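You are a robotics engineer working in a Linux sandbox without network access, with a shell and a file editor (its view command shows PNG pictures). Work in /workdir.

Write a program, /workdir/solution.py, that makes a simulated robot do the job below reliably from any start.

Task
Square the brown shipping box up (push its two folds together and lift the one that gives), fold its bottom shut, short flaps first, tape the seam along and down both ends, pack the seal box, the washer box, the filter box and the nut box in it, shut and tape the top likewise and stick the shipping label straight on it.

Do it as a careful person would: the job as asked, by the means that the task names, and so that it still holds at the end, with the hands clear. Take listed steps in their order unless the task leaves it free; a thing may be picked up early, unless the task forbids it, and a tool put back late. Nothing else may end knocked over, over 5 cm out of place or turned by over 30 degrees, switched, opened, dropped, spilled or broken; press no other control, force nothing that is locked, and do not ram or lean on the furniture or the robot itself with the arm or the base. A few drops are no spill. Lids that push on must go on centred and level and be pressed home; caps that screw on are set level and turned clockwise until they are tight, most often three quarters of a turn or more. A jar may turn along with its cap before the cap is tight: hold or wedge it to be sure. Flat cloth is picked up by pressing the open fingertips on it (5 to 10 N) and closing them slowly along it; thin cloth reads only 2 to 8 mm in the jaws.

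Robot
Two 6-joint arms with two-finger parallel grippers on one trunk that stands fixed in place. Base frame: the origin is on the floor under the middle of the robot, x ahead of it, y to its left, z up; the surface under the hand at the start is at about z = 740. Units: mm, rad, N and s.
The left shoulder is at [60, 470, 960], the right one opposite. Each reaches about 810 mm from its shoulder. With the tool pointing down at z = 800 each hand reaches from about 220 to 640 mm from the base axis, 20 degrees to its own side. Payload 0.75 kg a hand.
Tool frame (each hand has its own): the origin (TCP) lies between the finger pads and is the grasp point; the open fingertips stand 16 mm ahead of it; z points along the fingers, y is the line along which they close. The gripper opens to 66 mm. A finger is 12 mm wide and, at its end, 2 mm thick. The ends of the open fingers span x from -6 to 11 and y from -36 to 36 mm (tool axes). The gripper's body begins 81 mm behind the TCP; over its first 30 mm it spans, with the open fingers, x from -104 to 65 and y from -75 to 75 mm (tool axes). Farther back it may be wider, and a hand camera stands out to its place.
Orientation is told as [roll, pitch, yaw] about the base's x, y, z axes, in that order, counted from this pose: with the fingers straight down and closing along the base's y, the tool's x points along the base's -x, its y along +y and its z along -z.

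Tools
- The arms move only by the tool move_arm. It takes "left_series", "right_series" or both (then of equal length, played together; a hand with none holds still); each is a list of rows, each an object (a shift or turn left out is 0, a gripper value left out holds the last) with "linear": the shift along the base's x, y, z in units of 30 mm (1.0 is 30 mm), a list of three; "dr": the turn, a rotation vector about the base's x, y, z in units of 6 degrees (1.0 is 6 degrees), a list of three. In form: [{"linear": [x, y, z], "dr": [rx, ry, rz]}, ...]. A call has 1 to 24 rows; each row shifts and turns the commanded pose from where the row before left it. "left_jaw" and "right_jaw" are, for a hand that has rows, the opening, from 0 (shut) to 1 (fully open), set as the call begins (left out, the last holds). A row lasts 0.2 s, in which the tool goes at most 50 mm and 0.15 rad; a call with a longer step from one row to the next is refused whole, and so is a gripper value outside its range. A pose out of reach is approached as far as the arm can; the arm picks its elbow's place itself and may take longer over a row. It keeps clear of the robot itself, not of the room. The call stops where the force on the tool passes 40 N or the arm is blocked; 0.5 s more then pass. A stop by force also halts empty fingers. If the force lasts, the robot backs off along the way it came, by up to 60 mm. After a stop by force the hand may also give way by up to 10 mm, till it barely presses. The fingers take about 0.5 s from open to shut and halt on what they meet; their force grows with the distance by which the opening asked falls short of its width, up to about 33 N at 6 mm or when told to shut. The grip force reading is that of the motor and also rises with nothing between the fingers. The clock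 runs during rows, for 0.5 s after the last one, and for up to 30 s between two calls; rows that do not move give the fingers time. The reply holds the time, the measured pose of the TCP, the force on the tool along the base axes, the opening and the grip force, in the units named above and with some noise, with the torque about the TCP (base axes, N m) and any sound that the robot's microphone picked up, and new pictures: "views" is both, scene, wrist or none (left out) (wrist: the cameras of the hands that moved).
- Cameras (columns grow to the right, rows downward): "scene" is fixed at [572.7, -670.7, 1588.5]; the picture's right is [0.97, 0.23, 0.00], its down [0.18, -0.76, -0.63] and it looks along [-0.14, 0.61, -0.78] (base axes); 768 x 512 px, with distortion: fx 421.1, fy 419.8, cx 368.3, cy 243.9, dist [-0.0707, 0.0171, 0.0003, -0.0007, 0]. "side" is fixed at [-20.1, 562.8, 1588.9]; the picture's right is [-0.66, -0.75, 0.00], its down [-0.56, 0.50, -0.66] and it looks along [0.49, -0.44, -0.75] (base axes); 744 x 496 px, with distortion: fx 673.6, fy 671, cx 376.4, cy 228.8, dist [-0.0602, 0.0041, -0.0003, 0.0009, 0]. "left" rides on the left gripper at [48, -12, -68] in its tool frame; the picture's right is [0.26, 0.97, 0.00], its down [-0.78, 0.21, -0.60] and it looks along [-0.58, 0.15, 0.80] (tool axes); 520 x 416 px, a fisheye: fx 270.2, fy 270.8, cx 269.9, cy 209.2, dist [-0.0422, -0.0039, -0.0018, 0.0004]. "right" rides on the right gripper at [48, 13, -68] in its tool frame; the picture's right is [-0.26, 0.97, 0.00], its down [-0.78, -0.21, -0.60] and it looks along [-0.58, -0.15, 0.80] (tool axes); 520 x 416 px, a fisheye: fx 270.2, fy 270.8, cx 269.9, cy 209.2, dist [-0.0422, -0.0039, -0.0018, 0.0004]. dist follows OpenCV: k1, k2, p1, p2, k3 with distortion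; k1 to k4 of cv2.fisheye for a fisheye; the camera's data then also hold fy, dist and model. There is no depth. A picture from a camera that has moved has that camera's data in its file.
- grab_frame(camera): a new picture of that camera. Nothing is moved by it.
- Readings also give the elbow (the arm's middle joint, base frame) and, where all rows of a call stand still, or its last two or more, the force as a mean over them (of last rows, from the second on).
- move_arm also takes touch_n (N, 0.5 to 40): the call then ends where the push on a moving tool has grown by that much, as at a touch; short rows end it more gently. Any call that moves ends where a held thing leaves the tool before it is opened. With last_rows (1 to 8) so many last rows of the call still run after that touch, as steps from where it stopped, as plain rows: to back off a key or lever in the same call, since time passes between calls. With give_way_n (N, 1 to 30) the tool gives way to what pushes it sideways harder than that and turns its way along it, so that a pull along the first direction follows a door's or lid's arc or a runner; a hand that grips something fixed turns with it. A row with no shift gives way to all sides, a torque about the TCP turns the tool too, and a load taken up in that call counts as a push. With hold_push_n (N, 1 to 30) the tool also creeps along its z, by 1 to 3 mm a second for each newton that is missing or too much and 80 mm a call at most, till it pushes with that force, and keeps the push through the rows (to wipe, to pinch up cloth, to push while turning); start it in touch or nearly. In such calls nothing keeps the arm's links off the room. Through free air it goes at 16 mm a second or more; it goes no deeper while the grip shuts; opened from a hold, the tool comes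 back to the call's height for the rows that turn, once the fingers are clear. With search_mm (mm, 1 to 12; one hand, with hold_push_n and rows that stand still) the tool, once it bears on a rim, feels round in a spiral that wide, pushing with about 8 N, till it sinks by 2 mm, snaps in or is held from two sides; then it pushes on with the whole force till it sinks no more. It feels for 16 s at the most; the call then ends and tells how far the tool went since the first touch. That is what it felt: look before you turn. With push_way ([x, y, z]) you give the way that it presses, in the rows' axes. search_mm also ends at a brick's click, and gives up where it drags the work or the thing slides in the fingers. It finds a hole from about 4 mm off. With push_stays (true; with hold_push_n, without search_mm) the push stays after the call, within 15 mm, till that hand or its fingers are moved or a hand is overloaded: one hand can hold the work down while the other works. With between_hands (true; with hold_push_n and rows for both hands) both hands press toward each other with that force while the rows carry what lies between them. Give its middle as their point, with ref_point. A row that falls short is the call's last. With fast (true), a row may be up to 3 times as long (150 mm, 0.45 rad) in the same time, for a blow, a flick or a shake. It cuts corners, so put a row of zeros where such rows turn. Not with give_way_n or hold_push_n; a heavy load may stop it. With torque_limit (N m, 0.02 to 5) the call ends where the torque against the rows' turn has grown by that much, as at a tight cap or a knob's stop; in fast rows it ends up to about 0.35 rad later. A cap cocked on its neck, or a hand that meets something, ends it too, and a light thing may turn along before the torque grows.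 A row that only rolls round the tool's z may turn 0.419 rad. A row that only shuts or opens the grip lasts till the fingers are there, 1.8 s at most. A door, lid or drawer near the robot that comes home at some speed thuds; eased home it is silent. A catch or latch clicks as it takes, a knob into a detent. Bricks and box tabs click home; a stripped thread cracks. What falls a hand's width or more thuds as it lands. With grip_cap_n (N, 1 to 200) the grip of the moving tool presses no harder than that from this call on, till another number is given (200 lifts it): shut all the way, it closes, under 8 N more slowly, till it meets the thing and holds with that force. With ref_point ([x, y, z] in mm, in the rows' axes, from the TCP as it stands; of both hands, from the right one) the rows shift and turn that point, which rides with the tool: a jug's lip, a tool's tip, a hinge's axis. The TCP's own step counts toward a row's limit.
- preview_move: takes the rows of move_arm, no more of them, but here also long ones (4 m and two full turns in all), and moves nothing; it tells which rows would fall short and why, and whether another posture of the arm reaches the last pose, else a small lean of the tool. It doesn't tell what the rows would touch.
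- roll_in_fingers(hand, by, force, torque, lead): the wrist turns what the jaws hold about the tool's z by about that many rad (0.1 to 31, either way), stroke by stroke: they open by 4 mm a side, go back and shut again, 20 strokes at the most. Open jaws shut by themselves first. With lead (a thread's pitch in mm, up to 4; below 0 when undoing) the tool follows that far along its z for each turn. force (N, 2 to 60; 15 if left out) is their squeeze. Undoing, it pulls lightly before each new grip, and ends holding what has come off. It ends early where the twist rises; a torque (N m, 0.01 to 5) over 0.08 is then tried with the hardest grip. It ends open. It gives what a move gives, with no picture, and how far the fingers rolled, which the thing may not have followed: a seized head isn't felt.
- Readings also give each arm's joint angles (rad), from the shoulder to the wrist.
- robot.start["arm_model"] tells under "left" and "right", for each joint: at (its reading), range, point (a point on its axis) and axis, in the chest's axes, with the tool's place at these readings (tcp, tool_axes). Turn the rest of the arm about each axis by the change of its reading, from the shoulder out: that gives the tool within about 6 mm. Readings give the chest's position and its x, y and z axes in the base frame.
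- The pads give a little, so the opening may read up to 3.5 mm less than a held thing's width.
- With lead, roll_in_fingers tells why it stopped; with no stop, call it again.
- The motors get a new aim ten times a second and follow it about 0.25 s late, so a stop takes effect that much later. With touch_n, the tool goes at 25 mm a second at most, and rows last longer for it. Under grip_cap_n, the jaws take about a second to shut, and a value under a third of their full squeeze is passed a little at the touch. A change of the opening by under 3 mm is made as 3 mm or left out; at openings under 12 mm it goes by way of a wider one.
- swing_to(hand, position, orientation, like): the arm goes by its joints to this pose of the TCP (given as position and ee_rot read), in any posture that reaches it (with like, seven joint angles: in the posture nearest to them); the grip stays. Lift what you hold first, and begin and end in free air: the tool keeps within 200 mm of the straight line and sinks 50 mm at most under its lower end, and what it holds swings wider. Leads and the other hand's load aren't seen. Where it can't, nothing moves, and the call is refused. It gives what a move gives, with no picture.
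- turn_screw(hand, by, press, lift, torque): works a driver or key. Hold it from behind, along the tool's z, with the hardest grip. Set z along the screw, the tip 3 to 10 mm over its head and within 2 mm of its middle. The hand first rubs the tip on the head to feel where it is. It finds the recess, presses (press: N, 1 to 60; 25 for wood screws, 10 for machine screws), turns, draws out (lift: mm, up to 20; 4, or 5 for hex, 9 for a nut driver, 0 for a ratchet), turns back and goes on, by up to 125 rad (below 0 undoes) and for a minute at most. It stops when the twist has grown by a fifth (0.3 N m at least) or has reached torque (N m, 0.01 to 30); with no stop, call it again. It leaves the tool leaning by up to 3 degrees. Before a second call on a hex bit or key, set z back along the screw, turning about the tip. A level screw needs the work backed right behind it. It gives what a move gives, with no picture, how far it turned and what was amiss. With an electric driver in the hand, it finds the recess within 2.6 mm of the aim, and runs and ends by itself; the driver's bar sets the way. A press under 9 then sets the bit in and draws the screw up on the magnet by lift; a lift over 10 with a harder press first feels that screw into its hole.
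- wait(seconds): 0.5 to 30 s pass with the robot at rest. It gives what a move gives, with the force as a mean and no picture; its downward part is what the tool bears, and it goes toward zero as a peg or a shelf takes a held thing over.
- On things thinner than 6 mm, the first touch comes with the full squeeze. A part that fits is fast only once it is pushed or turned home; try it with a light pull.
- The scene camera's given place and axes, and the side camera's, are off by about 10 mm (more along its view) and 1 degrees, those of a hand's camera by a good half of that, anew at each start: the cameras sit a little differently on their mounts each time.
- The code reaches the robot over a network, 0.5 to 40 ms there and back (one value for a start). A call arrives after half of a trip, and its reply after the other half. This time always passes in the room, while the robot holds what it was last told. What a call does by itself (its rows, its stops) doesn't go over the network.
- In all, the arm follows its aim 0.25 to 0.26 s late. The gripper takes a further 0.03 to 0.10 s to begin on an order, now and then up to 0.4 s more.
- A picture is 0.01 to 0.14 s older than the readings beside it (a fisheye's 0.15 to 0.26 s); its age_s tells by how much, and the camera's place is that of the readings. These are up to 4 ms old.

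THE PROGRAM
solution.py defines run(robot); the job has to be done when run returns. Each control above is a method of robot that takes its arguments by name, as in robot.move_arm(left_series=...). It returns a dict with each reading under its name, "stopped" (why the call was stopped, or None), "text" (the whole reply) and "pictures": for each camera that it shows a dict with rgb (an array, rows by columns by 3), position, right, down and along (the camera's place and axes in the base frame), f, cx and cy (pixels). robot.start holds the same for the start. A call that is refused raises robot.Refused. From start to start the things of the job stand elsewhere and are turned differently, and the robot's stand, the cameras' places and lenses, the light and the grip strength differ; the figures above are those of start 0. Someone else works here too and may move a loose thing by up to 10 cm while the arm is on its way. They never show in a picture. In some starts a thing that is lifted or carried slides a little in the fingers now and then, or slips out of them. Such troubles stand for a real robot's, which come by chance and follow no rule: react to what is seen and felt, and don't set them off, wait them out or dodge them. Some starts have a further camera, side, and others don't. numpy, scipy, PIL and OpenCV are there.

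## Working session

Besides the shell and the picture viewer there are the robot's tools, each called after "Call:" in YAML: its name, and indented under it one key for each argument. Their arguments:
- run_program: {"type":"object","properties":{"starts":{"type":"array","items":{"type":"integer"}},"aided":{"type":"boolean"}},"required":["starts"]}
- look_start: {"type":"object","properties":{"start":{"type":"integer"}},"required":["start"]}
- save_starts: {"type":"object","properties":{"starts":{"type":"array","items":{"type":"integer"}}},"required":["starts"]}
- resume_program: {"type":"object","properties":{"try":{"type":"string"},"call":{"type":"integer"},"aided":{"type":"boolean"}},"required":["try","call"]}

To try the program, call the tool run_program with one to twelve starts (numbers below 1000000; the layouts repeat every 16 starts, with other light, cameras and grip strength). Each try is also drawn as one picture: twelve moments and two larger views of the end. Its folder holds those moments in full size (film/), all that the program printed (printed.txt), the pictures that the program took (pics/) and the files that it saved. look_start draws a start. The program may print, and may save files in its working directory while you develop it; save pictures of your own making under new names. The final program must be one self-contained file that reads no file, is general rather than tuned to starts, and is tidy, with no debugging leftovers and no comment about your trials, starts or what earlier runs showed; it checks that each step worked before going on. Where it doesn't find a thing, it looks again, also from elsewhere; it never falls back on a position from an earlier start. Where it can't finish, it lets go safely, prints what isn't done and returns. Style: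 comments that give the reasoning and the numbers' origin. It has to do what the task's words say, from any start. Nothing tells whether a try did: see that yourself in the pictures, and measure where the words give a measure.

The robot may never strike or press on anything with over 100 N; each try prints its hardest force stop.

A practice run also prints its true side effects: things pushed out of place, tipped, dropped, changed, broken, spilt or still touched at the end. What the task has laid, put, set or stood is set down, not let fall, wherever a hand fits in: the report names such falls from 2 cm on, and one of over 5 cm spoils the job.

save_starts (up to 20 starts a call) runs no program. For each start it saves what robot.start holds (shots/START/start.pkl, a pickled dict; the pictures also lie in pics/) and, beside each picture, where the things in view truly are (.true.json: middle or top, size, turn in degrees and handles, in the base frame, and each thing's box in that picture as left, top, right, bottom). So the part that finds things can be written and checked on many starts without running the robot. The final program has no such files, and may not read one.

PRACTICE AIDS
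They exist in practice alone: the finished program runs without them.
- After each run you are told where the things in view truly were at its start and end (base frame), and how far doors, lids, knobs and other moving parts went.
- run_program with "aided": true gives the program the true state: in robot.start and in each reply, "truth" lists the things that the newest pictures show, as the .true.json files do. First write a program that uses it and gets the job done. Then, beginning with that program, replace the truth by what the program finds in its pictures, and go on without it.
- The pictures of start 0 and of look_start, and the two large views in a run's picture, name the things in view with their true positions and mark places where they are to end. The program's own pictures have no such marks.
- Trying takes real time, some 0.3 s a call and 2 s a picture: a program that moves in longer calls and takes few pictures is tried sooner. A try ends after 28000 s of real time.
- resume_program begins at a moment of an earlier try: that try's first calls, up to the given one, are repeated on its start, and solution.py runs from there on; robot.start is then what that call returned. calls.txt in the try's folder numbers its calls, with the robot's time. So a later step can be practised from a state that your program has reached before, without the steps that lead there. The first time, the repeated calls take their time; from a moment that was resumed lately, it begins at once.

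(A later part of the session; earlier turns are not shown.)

```bash
cd /workdir && ls && cat src/geo.py src/motion.py src/boxwork.py
```

```text
__pycache__
dev.py
exp1.py
exp2.py
exp3.py
last
pics
py
runs
shots
show.py
show4.py
solution.py
src
start0
states
tmp
tools.py
import numpy as np
import cv2
from scipy.spatial.transform import Rotation

X, Y, Z = np.eye(3)
TOOL_DOWN = np.diag([-1.0, 1.0, -1.0])


def vec(*values):
    return np.array(values, float)


def unit(v):
    v = np.asarray(v, float)
    return v / np.linalg.norm(v)


def turn(axis, degrees):
    return Rotation.from_rotvec(unit(axis) * np.radians(degrees)).as_matrix()


def rotvec(R):
    return Rotation.from_matrix(R).as_rotvec()


def from_rotvec(v):
    return Rotation.from_rotvec(v).as_matrix()


def tool_axes(z, y):
    """Tool orientation whose fingers point along z and close as nearly along y as they can."""
    z = unit(z)
    y = unit(np.asarray(y, float) - z * (np.asarray(y, float) @ z))
    return np.column_stack([np.cross(y, z), y, z])


def heading(azimuth, dip=0.0):
    """Unit vector at an azimuth from x and a dip below the horizontal, in degrees."""
    a, d = np.radians(azimuth), np.radians(dip)
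    return vec(np.cos(a) * np.cos(d), np.sin(a) * np.cos(d), -np.sin(d))


class Pose:
    def __init__(self, p=(0, 0, 0), R=None):
        self.p = np.array(p, float)
        self.R = np.eye(3) if R is None else np.array(R, float)

    def __matmul__(self, other):
        if isinstance(other, Pose):
            return Pose(self.R @ other.p + self.p, self.R @ other.R)
        return np.asarray(other, float) @ self.R.T + self.p

    def inv(self):
        return Pose(-self.R.T @ self.p, self.R.T)

    def shifted(self, d):
        return Pose(self.p + d, self.R)

    def turned(self, R, about):
        return Pose(about + R @ (self.p - about), R @ self.R)

    def towards(self, other, s):
        return Pose(self.p + s * (other.p - self.p), from_rotvec(s * rotvec(other.R @ self.R.T)) @ self.R)


class Camera:
    def __init__(self, pic):
        self.rgb = pic.get('rgb')
        R = np.column_stack([pic['right'], pic['down'], pic['along']]).astype(float)
        self.pose = Pose(pic['position'], Rotation.from_matrix(R).as_matrix())
        self.f = vec(pic['f'], pic.get('fy', pic['f']))
        self.c = vec(pic['cx'], pic['cy'])
        self.k = np.array(pic.get('dist', [0] * 5), float)
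        self.fisheye = pic.get('model') == 'fisheye'

    def project(self, points, pose=None):
        pose = pose or self.pose
        q = (np.asarray(points, float) - pose.p) @ pose.R
        k = self.k
        if self.fisheye:
            r = np.hypot(q[..., 0], q[..., 1]) + 1e-9
            t = np.minimum(np.arctan2(r, q[..., 2]), 1.6)
            t2 = t * t
            d = q[..., :2] * (t * (1 + t2 * (k[0] + t2 * (k[1] + t2 * (k[2] + t2 * k[3])))) / r)[..., None]
        else:
            n = np.clip(q[..., :2] / np.maximum(q[..., 2:], 1e-3), -1.6, 1.6)
            x, y = n[..., 0], n[..., 1]
            r2 = x * x + y * y
            g = 1 + r2 * (k[0] + r2 * (k[1] + r2 * k[4]))
            d = np.stack([x * g + 2 * k[2] * x * y + k[3] * (r2 + 2 * x * x),
                          y * g + k[2] * (r2 + 2 * y * y) + 2 * k[3] * x * y], -1)
        return d * self.f + self.c

    def rays(self, pixels, pose=None):
        px = np.asarray(pixels, float).reshape(-1, 1, 2)
        K = np.array([[self.f[0], 0, self.c[0]], [0, self.f[1], self.c[1]], [0, 0, 1]])
        n = (cv2.fisheye.undistortPoints(px, K, self.k[:4]) if self.fisheye
             else cv2.undistortPoints(px, K, self.k)).reshape(-1, 2)
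        d = np.column_stack([n, np.ones(len(n))]) @ (pose or self.pose).R.T
        return d / np.linalg.norm(d, axis=1, keepdims=True)

    def on_level(self, pixels, z):
        d = self.rays(pixels)
        return self.pose.p + d * ((z - self.pose.p[2]) / d[:, 2])[:, None]

    def resample(self, points):
        uv = self.project(points).astype(np.float32)
        return cv2.remap(self.rgb, uv[..., 0], uv[..., 1], cv2.INTER_LINEAR)


UPPER_ARM, ELBOW_KINK, FOREARM, HAND = 305.94, np.arctan2(60, 300), 300.0, 199.7
SHOULDER = {'left': vec(60, 470, 960), 'right': vec(60, -470, 960)}
SIDE = {'left': 1.0, 'right': -1.0}


def joints_for(hand, pose, bent=1):
    """The six joint angles of a pose (elbow up, wrist bent down for 1, up for -1), and the reach to spare."""
    w = pose.p - HAND * pose.R[:, 2] - SHOULDER[hand]
    az = np.arctan2(w[1], w[0])
    r, d = np.hypot(w[0], w[1]), np.linalg.norm(w)
    bend = np.arccos(np.clip((d * d - UPPER_ARM ** 2 - FOREARM ** 2) / (2 * UPPER_ARM * FOREARM), -1, 1))
    upper = np.arctan2(r, w[2]) - np.arctan2(FOREARM * np.sin(bend), UPPER_ARM + FOREARM * np.cos(bend))
    M = (from_rotvec(Z * az) @ from_rotvec(Y * (upper + bend))).T @ pose.R
    s = -SIDE[hand]
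    q = vec(s * az, upper - ELBOW_KINK, bend + ELBOW_KINK, s * np.arctan2(bent * M[1, 2], bent * M[0, 2]),
            bent * np.arccos(np.clip(M[2, 2], -1, 1)), s * np.arctan2(bent * M[2, 1], -bent * M[2, 0]))
    return q, UPPER_ARM + FOREARM - d


def wrap(a):
    return (a + np.pi) % (2 * np.pi) - np.pi


def forward(hand, q):
    """Tool pose of six joint angles, with the joints' axes and a point on each."""
    s = -SIDE[hand]
    R1 = from_rotvec(Z * s * q[0])
    elbow = SHOULDER[hand] + R1 @ from_rotvec(Y * (q[1] + ELBOW_KINK)) @ (Z * UPPER_ARM)
    R3 = R1 @ from_rotvec(Y * (q[1] + q[2]))
    wrist = elbow + R3[:, 2] * FOREARM
    R4 = R3 @ from_rotvec(Z * s * q[3])
    R = R4 @ from_rotvec(Y * q[4]) @ from_rotvec(Z * s * q[5])
    axes = np.array([Z * s, R1[:, 1], R1[:, 1], R3[:, 2] * s, R4[:, 1], R[:, 2] * s])
    points = np.array([SHOULDER[hand], SHOULDER[hand], elbow, wrist, wrist, wrist])
    return Pose(wrist + HAND * R[:, 2], R), axes, points


def jacobian(hand, q):
    """Columns: the TCP's shift (m) and turn (rad) for each joint."""
    pose, axes, points = forward(hand, q)
    return np.vstack([np.cross(axes, pose.p - points).T / 1000, axes.T])


JOINT_LOW, JOINT_HIGH = vec(-3.05, -1.815, 0.035, -3.05, -1.83, -3.05), vec(3.05, 1.222, 3.107, 3.05, 2.2, 3.05)
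from geo import *

HANDS = ('left', 'right')
# How far each joint trails its command through friction (rad).
PLAY = vec(0.004, 0.010, 0.010, 0.003, 0.004, 0.003)
# The joints' stiffness (N m/rad), from how far each gives under a known load.
STIFFNESS = vec(80, 80, 80, 30, 30, 10)
TIP = vec(2, 0, 16)


def tip_pose(point, R, local=(3, 0, 16)):
    return Pose(np.asarray(point, float) - R @ vec(*local), R)


class Rig:
    def __init__(self, robot):
        self.robot = robot
        self.reply = robot.start
        self.aim = {h: self.pose(h) for h in HANDS}
        self.lead = {h: np.zeros(6) for h in HANDS}
        self.heard = ''

    def pose(self, hand):
        R = Rotation.from_euler('xyz', self.reply[hand + '_ee_rot']).as_matrix() @ TOOL_DOWN
        return Pose(self.reply[hand + '_position'], R)

    def force(self, hand):
        return vec(*self.reply[hand + '_force'])

    def width(self, hand):
        return self.reply[hand + '_gripper_width']

    def joints(self, hand):
        return np.delete(self.reply[hand + '_joint angles'], 2)

    def solve(self, hand, pose):
        return joints_for(hand, pose, np.sign(self.joints(hand)[4]))[0]

    def loaded(self, hand, pose, *loads):
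        """What to command for the soft arm to stand at `pose` while it exerts (force, point of the tool) pairs."""
        q = self.solve(hand, pose)
        at, axes, points = forward(hand, q)
        torque = sum(np.cross(axes, at @ point - points) @ force / 1000 for force, point in loads)
        bent = forward(hand, q + torque / STIFFNESS)[0]
        return Pose(pose.p + bent.p - at.p, bent.R)

    def anchor(self, *hands):
        for hand in hands:
            self.aim[hand] = self.pose(hand)

    def _rows(self, hand, path):
        def command(pose, q, lead):
            shift = jacobian(hand, q) @ (PLAY * lead)
            return Pose(pose.p + 1000 * shift[:3], from_rotvec(shift[3:]) @ pose.R)

        q, lead = self.solve(hand, self.aim[hand]), self.lead[hand]
        at, rows = command(self.aim[hand], q, lead), []
        for pose in path:
            q_next = self.solve(hand, pose)
            lead, q = np.clip(lead + wrap(q_next - q) / 0.003, -1, 1), q_next
            to = command(pose, q, lead)
            step, spin = to.p - at.p, rotvec(to.R @ at.R.T)
            step *= min(1, 49.5 / (np.linalg.norm(step) + 1e-9))
            spin *= min(1, 0.149 / (np.linalg.norm(spin) + 1e-9))
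            rows.append({'linear': (step / 30).tolist(), 'dr': (np.degrees(spin) / 6).tolist()})
            at = Pose(at.p + step, from_rotvec(spin) @ at.R)
        self.aim[hand], self.lead[hand] = path[-1], lead
        return rows

    def play(self, paths, jaws=None, **options):
        """Runs lists of poses, one a row; returns why the robot stopped early, or None."""
        count = max(len(p) for p in paths.values())
        paths = {h: list(p) + [p[-1]] * (count - len(p)) for h, p in paths.items()}
        for first in range(0, count, 24):
            args = dict(options)
            for hand, path in paths.items():
                args[hand + '_series'] = self._rows(hand, path[first:first + 24])
                if jaws and hand in jaws:
                    args[hand + '_jaw'] = float(np.clip(jaws[hand] / 66, 0, 1))
            self.reply = self.robot.move_arm(**args)
            self.heard += str(self.reply.get('heard', ''))
            short = [key + ': ' + str(self.reply[key]) for key in self.reply if ' hand ' in key and 'reach' in key]
            if self.reply['stopped'] or short:
                for hand in paths:
                    if self.reply['stopped']:
                        self.lead[hand] = np.zeros(6)
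                    if self.reply['stopped'] or any(text.startswith(hand) for text in short):
                        self.anchor(hand)
                return self.reply['stopped'] or short[0]
        return None

    def move(self, left=None, right=None, step=30.0, jaws=None, rest=0, **options):
        """Straight moves through the given poses (one or a list a hand), both hands in step."""
        ways = {h: ([w] if isinstance(w, Pose) else list(w)) for h, w in zip(HANDS, (left, right)) if w is not None}
        for h in (jaws or {}):
            ways.setdefault(h, [self.aim[h]])
        paths = {h: [] for h in ways}
        at = {h: self.aim[h] for h in ways}
        for k in range(max(len(w) for w in ways.values())):
            to = {h: w[min(k, len(w) - 1)] for h, w in ways.items()}
            n = max(max(np.linalg.norm(to[h].p - at[h].p) / step,
                        np.linalg.norm(rotvec(to[h].R @ at[h].R.T)) / min(0.12, step / 150)) for h in ways)
            n = max(1, int(np.ceil(n - 1e-6)))
            for h in ways:
                paths[h] += [at[h].towards(to[h], (i + 1) / n) for i in range(n)]
            at = to
        for h in ways:
            paths[h] += [at[h]] * rest
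        return self.play(paths, jaws, **options)

    def travel(self, left=None, right=None, jaws=None, **options):
        """A move through free air with the joints turning evenly, which keeps the wrists from stretching straight."""
        ways = {h: ([w] if isinstance(w, Pose) else list(w)) for h, w in zip(HANDS, (left, right)) if w is not None}
        paths = {}
        for hand, way in ways.items():
            q = [self.solve(hand, pose) for pose in [self.aim[hand]] + way]
            path = []
            for a, b in zip(q, q[1:]):
                fine = [forward(hand, a + (b - a) * s)[0] for s in np.linspace(0, 1, 9)]
                need = max(max(np.linalg.norm(v.p - u.p) / 42, np.linalg.norm(rotvec(v.R @ u.R.T)) / 0.13)
                           for u, v in zip(fine, fine[1:]))
                n = max(1, int(np.ceil(max(8 * need, np.abs(b - a).max() / 0.2))))
                path += [forward(hand, a + (b - a) * (i + 1) / n)[0] for i in range(n)]
            paths[hand] = path
        return self.play(paths, jaws, **options)

    def swing(self, hand, pose, bent):
        """Goes by the joints into the posture with the wrist bent the given way, which rows cannot change."""
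        like = np.insert(joints_for(hand, pose, bent)[0], 2, 0.0)
        angles = Rotation.from_matrix(pose.R @ TOOL_DOWN).as_euler('xyz')
        self.reply = self.robot.swing_to(hand=hand, position=pose.p.tolist(), orientation=angles.tolist(),
                                         like=like.tolist())
        self.aim[hand], self.lead[hand] = pose, np.zeros(6)
        return self.reply['stopped']

    def reach(self, left=None, right=None, within=2.5, **options):
        """A move through free air, made good from the readings until the hands stand where they should."""
        goals = {h: (w if isinstance(w, Pose) else w[-1]) for h, w in zip(HANDS, (left, right)) if w is not None}
        stop = self.move(left, right, **options)
        for _ in range(3):
            self.anchor(*goals)
            off = {h: g for h, g in goals.items() if np.linalg.norm(self.pose(h).p - g.p) > within
                   or np.linalg.norm(rotvec(self.pose(h).R @ g.R.T)) > within / 100}
            if stop or not off:
                break
            stop = self.move(**off, step=10)
        self.anchor(*goals)
        return stop

    def look(self, name):
        return Camera(self.robot.grab_frame(camera=name)['pictures'][name])

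    def follow(self, hand, path, limit=40.0, step=10.0, gain=0.8):
        """Pushes along a path: the soft arm's lag at each pose is added to the command for the next."""
        offset = np.zeros(3)
        for pose in path:
            stop = self.move(**{hand: pose.shifted(offset)}, step=step)
            if stop:
                return stop
            offset = offset + gain * (pose.p - self.pose(hand).p)
            offset *= min(1, limit / (np.linalg.norm(offset) + 1e-9))
        return None
from motion import *

# The box: half sizes over the walls, flap length, and the hinges' places from its middle (mm).
HALF_L, HALF_W, HALF_H, FLAP, BOARD = 113.5, 78.5, 52.75, 76.0, 3.5
TABLE = 740.0
SPOT, SPOT_YAW = vec(395, -28), -32.0


def hand_axes(azimuth, dip, roll=0.0):
    return tool_axes(heading(azimuth, dip), heading(azimuth + 90)) @ turn(Z, roll)


def touching(point, normal, R, width=0.0):
    """Tool pose whose fingertips, `width` apart, just touch the plane through `point` with this outward normal."""
    reach = 6 * abs(R[:, 0] @ normal) + (2 + width / 2) * abs(R[:, 1] @ normal)
    return tip_pose(point + normal * reach, R, (2, 0, 16))


def clamp_pose(box, side, spot, across, prefer, squeeze, flip=1):
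    """Open fingertips on an end wall: at `spot` and lined up along `across` (box axes), leaning towards `prefer`."""
    out, y = box.R[:, 0] * side, box.R @ across
    lean = np.cross(y, out)
    angle = np.clip(np.arctan2(prefer @ lean, -prefer @ out), -0.8, 0.8)
    R = tool_axes(-out * np.cos(angle) + lean * np.sin(angle), y * flip)
    return touching(box @ vec(side * (HALF_L - squeeze), *spot), out, R)


def flap_pose(top, out, hinge, along, angle, radius, R, sink=0.0):
    """Fingertips on the outer face of a flap folded inward by `angle`; `out` and `hinge` are in the top's axes."""
    a = np.radians(angle)
    normal = np.cos(a) * out + np.sin(a) * Z
    point = hinge + along + radius * (np.cos(a) * Z - np.sin(a) * out) + (BOARD / 2 - sink) * normal
    return touching(top @ point, top.R @ normal, R)
```

```bash
cd /workdir && cat dev.py exp1.py exp2.py exp3.py
```

```text
import sys, pickle, os, builtins
sys.path.insert(0,'/workdir/src')
from motion import *
np.set_printoptions(precision=1,suppress=True,linewidth=200)
_log=open('log.txt','a') if os.path.exists('.link') else sys.stdout
def P(*a): builtins.print(*a,file=_log,flush=True)
def f1(v): return '['+' '.join('%.1f'%x for x in v)+']'
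def f0(v): return '['+' '.join('%.0f'%x for x in v)+']'
def st(rig,tag='',hands=HANDS):
    for h in hands:
        m=rig.pose(h);c=rig.aim[h]
        P(tag,h[0],'t%.0f'%rig.reply['t'],f0(m.p),'e',f1(m.p-c.p),'%.1f'%np.degrees(np.linalg.norm(rotvec(m.R@c.R.T))),'F',f0(rig.force(h)),'w%.1f'%rig.width(h),'q5 %.2f'%rig.joints(h)[4])
    extra(rig)
def extra(rig):
    skip=('t:','left_','right_','chest','right joints','left joints')
    for l in rig.reply['text'].split('\n'):
        if not l.startswith(skip): P('   >>',l[:200])
def things(r): return {t['name'].replace('brown shipping box ',''):t for t in r.get('truth',[])}
def boxst(r,tag=''):
    T=things(r)
    nm=lambda k:(k[0]+'W' if k.endswith('wall') else k[0]+k.split()[1][0])
    s=' '.join('%s=%.0f'%(nm(k),T[k]['now']) for k in sorted(T,key=lambda k:nm(k)[1] if 'now' in T[k] else '') if 'now' in T[k])
    b=T.get('brown shipping box',{})
    P('   BOX',tag,b.get('centre'),b.get('yaw'),b.get('tilt'),s)
def save_state(rig,name='end',**more):
    pickle.dump(dict(aim={h:(rig.aim[h].p,rig.aim[h].R) for h in HANDS},lead=rig.lead,t=rig.reply['t'],more=more),open(name+'.pkl','wb'))
def load_state(rig,run,name='end'):
    s=pickle.load(open(f'/workdir/runs/{run}/{name}.pkl','rb'))
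    rig.aim={h:Pose(*s['aim'][h]) for h in HANDS}; rig.lead=s['lead']
    return s['more']
def spat(az,dip,sgn,w=66):
    z=heading(az,dip); up=heading(az,dip-90)
    return tool_axes(z,sgn*up), vec(2,-sgn*(w/2+1),16)
def boxpts(x0,x1,y0,y1,z0,z1): return [(x,y,z) for x in (x0,(x0+x1)/2,x1) for y in (y0,(y0+y1)/2,y1) for z in (z0,z1)]
BODY=np.array(boxpts(-20,20,-75,75,-107,-81)+boxpts(-32,22,-28,28,-140,-107)+boxpts(-30,30,-30,30,-230,-140)+boxpts(-30,30,-30,30,-200,-170)+boxpts(-110,-55,-25,25,-145,-98)+boxpts(42,66,-25,25,-92,-66),float)
def feas(hand,pose,bent=1):
    q,sp=joints_for(hand,pose,bent)
    W=pose@BODY
    plat=np.min(np.maximum(W[:,0]-170,W[:,2]-833))
    return 'q '+' '.join('%.2f'%v for v in q)+' lim %.2f spare %.0f plat %.0f low %.0f'%(min((q-JOINT_LOW).min(),(JOINT_HIGH-q).min()),sp,plat,W[:,2].min()-740)
def rep(rig,tag,loc={}):
    P(tag,' '.join('%s %s F%s'%(h[0].upper(),f1(rig.pose(h)@loc[h]),f0(rig.force(h))) for h in loc)); extra(rig); bx(rig)
def bx(rig):
    T=things(rig.reply); b=T.get('brown shipping box',{})
    P('     ',b.get('centre'),b.get('yaw'),b.get('tilt'),' '.join('%s=%.0f'%(k[0]+k.split()[1][0],T[k]['now']) for k in sorted(T,key=lambda k:(k.split()+[''])[1]+k) if 'now' in T[k] and (abs(T[k]['now'])>.5)))
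CAM={h:Pose([48,-12.5*SIDE[h],-68],Rotation.from_matrix(np.column_stack([[0.26*SIDE[h],0.966,0],[-0.776,0.207*SIDE[h],-0.596],[-0.576,0.154*SIDE[h],0.803]])).as_matrix()) for h in HANDS}
def view_pose(hand,eye,target,R):
    """tool of orientation R placed so that its camera is at eye"""
    return Pose(np.asarray(eye,float)-R@CAM[hand].p,R)
from boxwork import *
def true_box(rig,look=True):
    if look:
        rig.robot.grab_frame(camera='side'); rig.robot.grab_frame(camera='scene'); rig.reply=rig.robot.wait(seconds=0.5)
    T=things(rig.reply); T['front wall']=T.get('brown shipping box')
    m={'front wall':(0,-76.75,0),'back wall':(0,76.75,0),'left wall':(111.75,0,0),'right wall':(-111.75,0,0)}
    for w,(x,y,h) in {'front':(0,-76.75,51),'back':(0,76.75,51),'left':(111.75,0,47),'right':(-111.75,0,47)}.items():
        for e,s in (('top',1),('bottom',-1)):
            t=T.get(f'{w} {e} flap')
            if t:
                a=np.radians(t['now']); o=unit([x,y,0]); m[f'{w} {e} flap']=vec(x,y,s*h)+38*(np.cos(a)*s*Z-np.sin(a)*o)
    ks=[k for k in m if T.get(k)]
    A=np.array([m[k] for k in ks],float); Bp=np.array([T[k]['centre'] for k in ks],float)
    R=Rotation.align_vectors(Bp-Bp.mean(0),A-A.mean(0))[0].as_matrix()
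    B=Pose(Bp.mean(0)-R@A.mean(0),R)
    P('   truebox',f1(B.p),'L',np.round(R[:,0],2).tolist(),'H',np.round(R[:,2],2).tolist(),'n',len(ks),'res %.1f'%np.abs(B@A-Bp).max())
    return B
def true_top(B):
    d=B.R[:,0]*np.sign(-B.R[1,0]); return Pose(B.p+HALF_H*Z,turn(Z,np.degrees(np.arctan2(d[1],d[0]))))
def check(hand,path,bent=1):
    Q=[joints_for(hand,p,bent) for p in path]; q=np.array([a for a,b in Q]); W=np.vstack([p@BODY for p in path])
    return '%s spare %.0f q3 %.2f..%.2f q4 %.2f..%.2f q5 %.2f..%.2f plat %.0f low %.0f'%(hand,min(b for a,b in Q),q[:,3].min(),q[:,3].max(),q[:,4].min(),q[:,4].max(),q[:,5].min(),q[:,5].max(),np.maximum(W[:,0]-170,W[:,2]-833).min(),W[:,2].min())
def true_box(rig,look=True):
    """box pose from the truth, shear taken out"""
    if look:
        rig.robot.grab_frame(camera='side'); rig.robot.grab_frame(camera='scene'); rig.reply=rig.robot.wait(seconds=0.5)
    T=things(rig.reply); T['front wall']=T.get('brown shipping box')
    th=np.radians(T['left wall']['now'] if T.get('left wall') else 180-T['back wall']['now'] if T.get('back wall') else 90)
    w=vec(-np.cos(th),np.sin(th),0); nl=vec(np.sin(th),np.cos(th),0)
    ctr={'front':-76.75*w,'back':76.75*w,'left':111.75*X,'right':-111.75*X}; out={'front':-Y,'back':Y,'left':nl,'right':-nl}
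    m={k+' wall':c for k,c in ctr.items()}
    for k,h in {'front':51,'back':51,'left':47,'right':47}.items():
        for e,s in (('top',1),('bottom',-1)):
            t=T.get(f'{k} {e} flap')
            if t:
                a=np.radians(t['now']); m[f'{k} {e} flap']=ctr[k]+s*h*Z+38*(np.cos(a)*s*Z-np.sin(a)*out[k])
    ks=[k for k in m if T.get(k)]
    A=np.array([m[k] for k in ks],float); Bp=np.array([T[k]['centre'] for k in ks],float)
    R=Rotation.align_vectors(Bp-Bp.mean(0),A-A.mean(0))[0].as_matrix()
    B=Pose(Bp.mean(0)-R@A.mean(0),R); B.shear=np.degrees(th)
    P('   truebox',f1(B.p),'L',np.round(R[:,0],2).tolist(),'az %.1f'%np.degrees(np.arctan2(R[1,0],R[0,0])),'H',np.round(R[:,2],2).tolist(),'n',len(ks),'res %.1f'%np.abs(B@A-Bp).max(),'sh %.0f'%B.shear,' '.join('%s=%.0f'%(k[0]+k.split()[1][0],T[k]['now']) for k in sorted(T,key=lambda k:(k.split()+[''])[1]+k) if k.endswith('flap') and abs(T[k]['now'])>.5))
    return B
def _surf(x0,x1,y0,y1,z0,z1,d=8):
    g=np.stack(np.meshgrid(*[np.linspace(a,b,int((b-a)/d)+2) for a,b in ((x0,x1),(y0,y1),(z0,z1))],indexing='ij'),-1).reshape(-1,3)
    return g[(g[:,0]==x0)|(g[:,0]==x1)|(g[:,1]==y0)|(g[:,1]==y1)|(g[:,2]==z0)|(g[:,2]==z1)]
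HULL=np.vstack([_surf(-20,20,-75,75,-107,-81),_surf(-32,22,-28,28,-140,-107),_surf(-30,30,-30,30,-230,-140),_surf(-110,-55,-25,25,-145,-98),_surf(42,66,-25,25,-92,-66)])
def fingers(w):
    return np.array([(2+sx*(6+0.17*(16-z)),sy*(w/2+k*(2+0.27*(16-z))),z) for z in np.arange(16,-82,-8) for sx in (-1,0,1) for sy in (-1,1) for k in (0,1)])
def hull(pose,w=66): return pose@np.vstack([HULL,fingers(w)])
def gap(A,B):
    from scipy.spatial import cKDTree
    return cKDTree(A).query(B)[0].min()
class DRig(Rig):
    """logs command and readings for a stiffness fit"""
    def play(self,paths,jaws=None,**o):
        r=Rig.play(self,paths,jaws,**o)
        if r: P('   STOP',r)
        with open('moves.pkl','ab') as f:
            for h in paths: pickle.dump((h,self.aim[h].p,self.aim[h].R,self.lead[h],self.pose(h).p,self.pose(h).R,self.joints(h),self.force(h),self.reply[h+'_moment'],r),f)
        return r
def lagger(rig,T):
    def lag(tag): P(tag,' '.join('%s @%s e%s F%s'%(h[0],f0(T.inv()@(rig.pose(h)@vec(2,0,16))),f0(T.R.T@(rig.pose(h).p-rig.aim[h].p)),f0(T.R.T@rig.force(h))) for h in HANDS)); extra(rig); true_box(rig,False)
    return lag
def look_pose(hand,target,dist,az,dip,roll=0):
    """tool pose whose camera looks at target from that direction, picture upright-ish (tool closing axis level)"""
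    R=hand_axes(az,dip,roll); c=R@CAM[hand].R[:,2]
    return view_pose(hand,np.asarray(target,float)-dist*c,target,R)
from dev import *
PREF={'left':heading(-88,22),'right':heading(92,22)}
def standup_paths(B):
    end=Pose([*SPOT,TABLE+127],turn(Z,SPOT_YAW+90)@np.column_stack([Y,X,-Z]))
    yaw0=np.degrees(np.arctan2(B.R[1,0],B.R[0,0]))
    boxes=[B,B.shifted(15*Z)]
    for s in np.linspace(0,1,10)[1:]:
        R=turn(Z,s*(SPOT_YAW+180-yaw0))@B.R@turn(X,90*s)
        z=TABLE+15+127*abs(R[2,2])+78.5*abs(R[2,1])
        p=B.p+(end.p-B.p)*min(1,1.5*s); boxes.append(Pose([p[0],p[1],z],R))
    boxes.append(boxes[-1].shifted(-17*Z))
    pose=lambda h,b,sq:clamp_pose(b,SIDE[h],(25,-12),Z,PREF[h],sq,SIDE[h])
    return boxes,pose
def short_paths(T):
    ways={}
    al=np.degrees(np.arctan2(T.R[1,0],T.R[0,0]))
    for h in HANDS:
        o=-SIDE[h]*X; way=[]
        for a in (-25,0,15,30,45,60,75,90,105,120,134):
            R=hand_axes(al,np.interp(a,[0,90],[58,66])) if h=='left' else hand_axes(al+np.interp(a,[30,100],[160,178]),np.interp(a,[0,100],[50,62]))
            way.append(flap_pose(T,o,111.75*o-5.75*Z,0,a,np.interp(a,[45,134],[52,30]),R))
        ways[h]=way
    return ways
def long_paths(T):
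    ways={}
    al=np.degrees(np.arctan2(T.R[1,0],T.R[0,0]))
    for h in HANDS:
        o=SIDE[h]*Y; R=hand_axes(al-20,56) if h=='left' else hand_axes(al+98,58)
        ways[h]=[flap_pose(T,o,76.75*o-1.75*Z,0,a,np.interp(a,[30,90],[52,42]),R) for a in (-25,0,15,30,45,60,75,90)]
    return ways
if __name__=='__main__':
    B=Pose([465,45,818.5],np.column_stack([Y,Z,X]))
    boxes,pose=standup_paths(B)
    for h in HANDS: print(check(h,[pose(h,b,10) for b in boxes]), f1(pose(h,B,0).R[:,0]))
    print(boxes[-1].R)
    for z in (919.75,845.5):
        T=Pose([*SPOT,z],turn(Z,SPOT_YAW))
        for f in (short_paths,long_paths):
            for h,w in f(T).items(): print(z,f.__name__,check(h,w))
from exp1 import *
def pinch_local(lean=35,along=20,depth=35,flip=1):
    a=np.radians(lean)
    return Pose([along,76.75,-127+depth],tool_axes(vec(-np.sin(a),0,np.cos(a)),-flip*Y))
def standup_boxes(B,clear=12,n=10):
    yaw0=np.degrees(np.arctan2(B.R[1,0],B.R[0,0]))
    boxes=[B]
    for s in np.linspace(0,1,n):
        R=turn(Z,s*(SPOT_YAW+180-yaw0))@B.R@turn(X,90*s)
        z=TABLE+clear+127*abs(R[2,2])+78.5*abs(R[2,1])
        p=B.p[:2]+(SPOT-B.p[:2])*min(1,1.5*s); boxes.append(Pose([p[0],p[1],z],R))
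    boxes.append(boxes[-1].shifted(-clear*Z))
    return boxes
if __name__=='__main__':
  for y in (-20,50,130):
    B=Pose([470,y,818.5],np.column_stack([Y,Z,X]))
    for lean in (25,35,45):
      for flip in (1,-1):
        G=pinch_local(lean,flip=flip)
        print(y,lean,flip,check('left',[B@G@Pose([0,0,-70])]+[b@G for b in standup_boxes(B)]))
def pad_short(T,h,a,r,w=44):
    al=np.degrees(np.arctan2(T.R[1,0],T.R[0,0])); o=-SIDE[h]*X
    dip=np.interp(a,[0,45,90,134,150],[68,62,62,70,76])
    R=hand_axes(al if h=='left' else al+180,dip,-90*SIDE[h])
    if h=='right': R=turn(T.R[:,0],15)@R
    s=np.sign(R[:,1]@(T.R@o)); b=np.radians(a); n=np.cos(b)*o+np.sin(b)*Z
    return tip_pose(T@(111.75*o-5.75*Z+r*(np.cos(b)*Z-np.sin(b)*o)+2.5*n),R,(2,s*(w/2+0.5),16))
if __name__=='__main__':
  for z in (919.75,845.5):
    T=Pose([*SPOT,z],turn(Z,SPOT_YAW))
    for h in HANDS: print(check(h,[pad_short(T,h,a,np.interp(a,[60,100,134],[58,42,34])) for a in range(-15,135,10)]), f1(pad_short(T,h,0,58).R[:,2]*100))
def long_pose(T,h,a,x=0,r=None):
    al=np.degrees(np.arctan2(T.R[1,0],T.R[0,0])); o=SIDE[h]*Y
    R=hand_axes(al+10,60) if h=="left" else hand_axes(al+112,54)
    return flap_pose(T,o,76.75*o-1.75*Z,x*X,a,r or np.interp(a,[30,90],[54,44]),R)
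def straddle(T,a,x=-82,dip=63,sink=0):
    al=np.degrees(np.arctan2(T.R[1,0],T.R[0,0])); b=np.radians(a); R=hand_axes(al,dip)
    return tip_pose(T@(vec(x,76.75-43*np.sin(b),-1.75+43*np.cos(b))+(3.5-sink)*vec(0,np.cos(b),np.sin(b))),R,(2,33.75,16))
if __name__=='__main__':
  for z in (919.75,845.5):
    T=Pose([*SPOT,z],turn(Z,SPOT_YAW))
    for x in (0,20):
      for h in HANDS: print(check(h,[long_pose(T,h,a,x) for a in range(-15,95,15)]))
      print('gap',[round(gap(hull(long_pose(T,'left',a,x),0),hull(long_pose(T,'right',a,x),0))) for a in (45,70,90)],[round(gap(hull(straddle(T,a)),hull(long_pose(T,'right',90,x),0))) for a in (30,60,90)])
    print(check('left',[straddle(T,a) for a in (20,60,90)]))
def az_of(T): return np.degrees(np.arctan2(T.R[1,0],T.R[0,0]))
def far_pose(T,a,x=-40,sink=0): return flap_pose(T,Y,76.75*Y-1.75*Z,x*X,a,np.interp(a,[30,90],[60,42]),hand_axes(az_of(T)+5,63),sink)
def near_pose(T,a,sink=0): return flap_pose(T,-Y,-76.75*Y-1.75*Z,np.interp(a,[35,85],[-35,30])*X,a,np.interp(a,[30,90],[62,44]),hand_axes(az_of(T)+np.interp(a,[35,85],[100,112]),56),sink)
def back_stop(T,d=0,x=-40):
    R=hand_axes(az_of(T)+90,60); return touching(T@vec(x,-78.5+d,-16),-T.R[:,1],R,0)
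def far_pose(T,a,x=-10,sink=0): return flap_pose(T,Y,76.75*Y-1.75*Z,x*X,a,np.interp(a,[30,90],[60,46]),hand_axes(az_of(T)+5,61),sink)
def near_pose(T,a,sink=0): return flap_pose(T,-Y,-76.75*Y-1.75*Z,15*X,a,np.interp(a,[30,90],[60,46]),hand_axes(az_of(T)+103,56),sink)
def back_stop(T,d=0,x=-10):
    R=hand_axes(az_of(T)+90,57); return touching(T@vec(x,-78.5+d,-16),-T.R[:,1],R,0)
def far_stop(T,d=0): return touching(T@vec(15,78.5+4-d,-15),T.R[:,1],hand_axes(az_of(T),58),0)
XF=-20
def far_pose(T,a,sink=0): return flap_pose(T,Y,76.75*Y-1.75*Z,XF*X,a,np.interp(a,[30,90],[62,48]),hand_axes(az_of(T)+5,61),sink)
def near_pose(T,a,sink=0): return flap_pose(T,-Y,-76.75*Y-1.75*Z,XF*X,a,np.interp(a,[30,90],[62,48]),hand_axes(az_of(T)+95,56),sink)
def back_stop(T,d=0): return touching(T@vec(XF,-78.5+d,-16),-T.R[:,1],hand_axes(az_of(T)+90,57),0)
def far_pinch(T): return Pose(T@vec(XF-3,76.75,50),hand_axes(az_of(T),68))
def both_down(T,z,x=-82): return tip_pose(T@vec(x,0,z+2.7),hand_axes(az_of(T),63),(2,0,16))
from exp2 import *
# gun frame: origin at the roller's centre, x=u (away from the handle), y=v, z=w
def grip_local(delta=90,flip=1,back=197,deep=-10):
    d=np.radians(delta); z=vec(np.cos(d),0,-np.sin(d))
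    return Pose([-back,33,deep],tool_axes(z,-flip*Y))
def gun_at(T,x,z,tau,y=0):
    t=np.radians(tau); u=vec(np.sin(t),0,-np.cos(t)); w=-Y
    return T@Pose([x,y,z],np.column_stack([u,np.cross(w,u),w]))
def stroke(T,tend=55):
    return [gun_at(T,*p) for p in [(150,-55,0),(125,-55,0),(125,0,0),(113,12,0),(50,12,0),(0,12,0),(-50,12,10),(-113,12,tend-10),(-125,0,tend),(-125,-40,tend),(-125,-75,tend),(-125,-75,30)]]
if __name__=='__main__':
  for flip in (1,-1):
    for delta in (80,90,100,110):
      G=grip_local(delta,flip); print('flip',flip,'delta',delta,f1(G.R[:,0]))
      print('  pick',check('right',[Pose([x+141,y-50,775],turn(Z,a))@G for x in (399,503) for y in (-233,-425) for a in (-5,5)]))
      for bent in (-1,1):
        print('  ',bent,check('right',[g@G for z in (919.75,845.5) for g in stroke(Pose([*SPOT,z],turn(Z,SPOT_YAW)))],bent))
def true_gun(rig):
    g=things(rig.reply)['red tape gun']; return Pose(g['centre'],turn(Z,g['yaw']))@Pose([141.5,-50.5,0])
def gun_err(rig,G):
    g=things(rig.reply).get('red tape gun')
    if not g: return 'gun unseen'
    I=(rig.pose('right')@G.inv()).inv()
    return 'gun ctr off %s handle off %s tilt %s'%(f1(I@g['centre']-vec(-141.5,50.5,0)),f1(I@g['handles'][0]-vec(-234.5,33.5,0)),g['tilt'])
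GUN=np.array([(u,v,w) for u,v in [(12,0),(0,-12),(-10,24),(-51,60),(-103,113),(-156,60),(-103,8),(-295,23),(-295,43),(-66,98),(-141,98)] for w in (-29,29)],float)
def true_grip(rig):
    """tool pose in the gun's frame, from the truth"""
    g=things(rig.reply).get('red tape gun'); H=rig.pose('right')
    if not g: return None
    c,h=vec(*g['centre']),vec(*g['handles'][0])
    R=Rotation.align_vectors([unit(c-h),-H.R[:,1]],[unit(vec(93,17,0)),Y],weights=[100,1])[0].as_matrix()
    K=Pose(c-R@vec(-141.5,50.5,0),R); G=K.inv()@H
    P('   grip p',f1(G.p),'delta %.1f'%np.degrees(np.arctan2(-G.R[2,2],G.R[0,2])),'twist %.1f'%np.degrees(np.arcsin(G.R[1,2])),'w %.1f'%rig.width('right'))
    return G
def jpath(hand,poses,n=10,bent=1):
    q=[joints_for(hand,p,bent)[0] for p in poses]
    return [forward(hand,a+(b-a)*s)[0] for a,b in zip(q,q[1:]) for s in np.linspace(0,1,n)]
def gun_pose(rig):
    g=things(rig.reply).get('red tape gun'); H=rig.pose('right')
    if not g: return None
    c,h=vec(*g['centre']),vec(*g['handles'][0])
    R=Rotation.align_vectors([unit(c-h),-H.R[:,1]],[unit(vec(93,17,0)),Y],weights=[100,1])[0].as_matrix()
    return Pose(c-R@vec(-141.5,50.5,0),R)
def gunlog(rig,T,G,tag=''):
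    K=gun_pose(rig); H=rig.pose('right'); Ti=T.inv(); b=things(rig.reply)
    s='%s cmd %s read %s'%(tag,f0((Ti@rig.aim['right']@G.inv()).p),f0((Ti@H@G.inv()).p))
    if K:
        k=Ti@K; g=K.inv()@H
        s+=' true %s tau %.0f lean %.0f dl %.0f tw %.0f'%(f0(k.p),np.degrees(np.arctan2(k.R[0,0],-k.R[2,0])),np.degrees(np.arcsin(k.R[1,0])),np.degrees(np.arctan2(-g.R[2,2],g.R[0,2])),np.degrees(np.arcsin(g.R[1,2])))
    s+=' F%s w%.1f'%(f0(T.R.T@rig.force('right')),rig.width('right'))
    s+=' '+' '.join('%s=%.0f'%(k[0]+k.split()[1][0],b[k]['now']) for k in b if k.split()[0] in('front','back') and k.endswith('flap') and b[k]['now']>10)
    if 'inside top' in b: s+=' box '+f0(Ti@vec(*b['inside top']['centre']))
    P(s); extra(rig)
def side_hold(T,z,x=20,y=58,az=-35,dip=60):
    return tip_pose(T@vec(x,y,z),hand_axes(az_of(T)+az,dip),(2,0,16))
def gunhull(K):
    from dev import _surf
    return K@np.vstack([_surf(-156,12,-12,113,-29,29),_surf(-295,-156,23,43,-18,18)])
def side_hold(T,z,x=-40,y=62,az=-50,dip=55,roll=-60):
    return tip_pose(T@vec(x,y,z),hand_axes(az_of(T)+az,dip,roll),(2,0,16))
def gunhull(K):
    from dev import _surf
    a=np.radians(np.arange(0,360,10))
    disc=lambda u,v,r,w:np.array([(u+k*r*np.cos(t),v+k*r*np.sin(t),s) for t in a for k in (1,.7,.4) for s in np.linspace(-w,w,7)])
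    return K@np.vstack([disc(-103.5,60.5,52.5,24),disc(0,0,12,27),_surf(-175,-60,0,75,-29,-26),_surf(-60,0,-5,40,-29,-26),_surf(-295,-175,23,43,-18,18)])
def armhull(hand,pose):
    q=joints_for(hand,pose)[0]; _,_,pts=forward(hand,q); s,e,w=pts[0],pts[2],pts[3]
    return np.vstack([s+(e-s)*np.linspace(0,1,20)[:,None],e+(w-e)*np.linspace(0,1,20)[:,None]])
```

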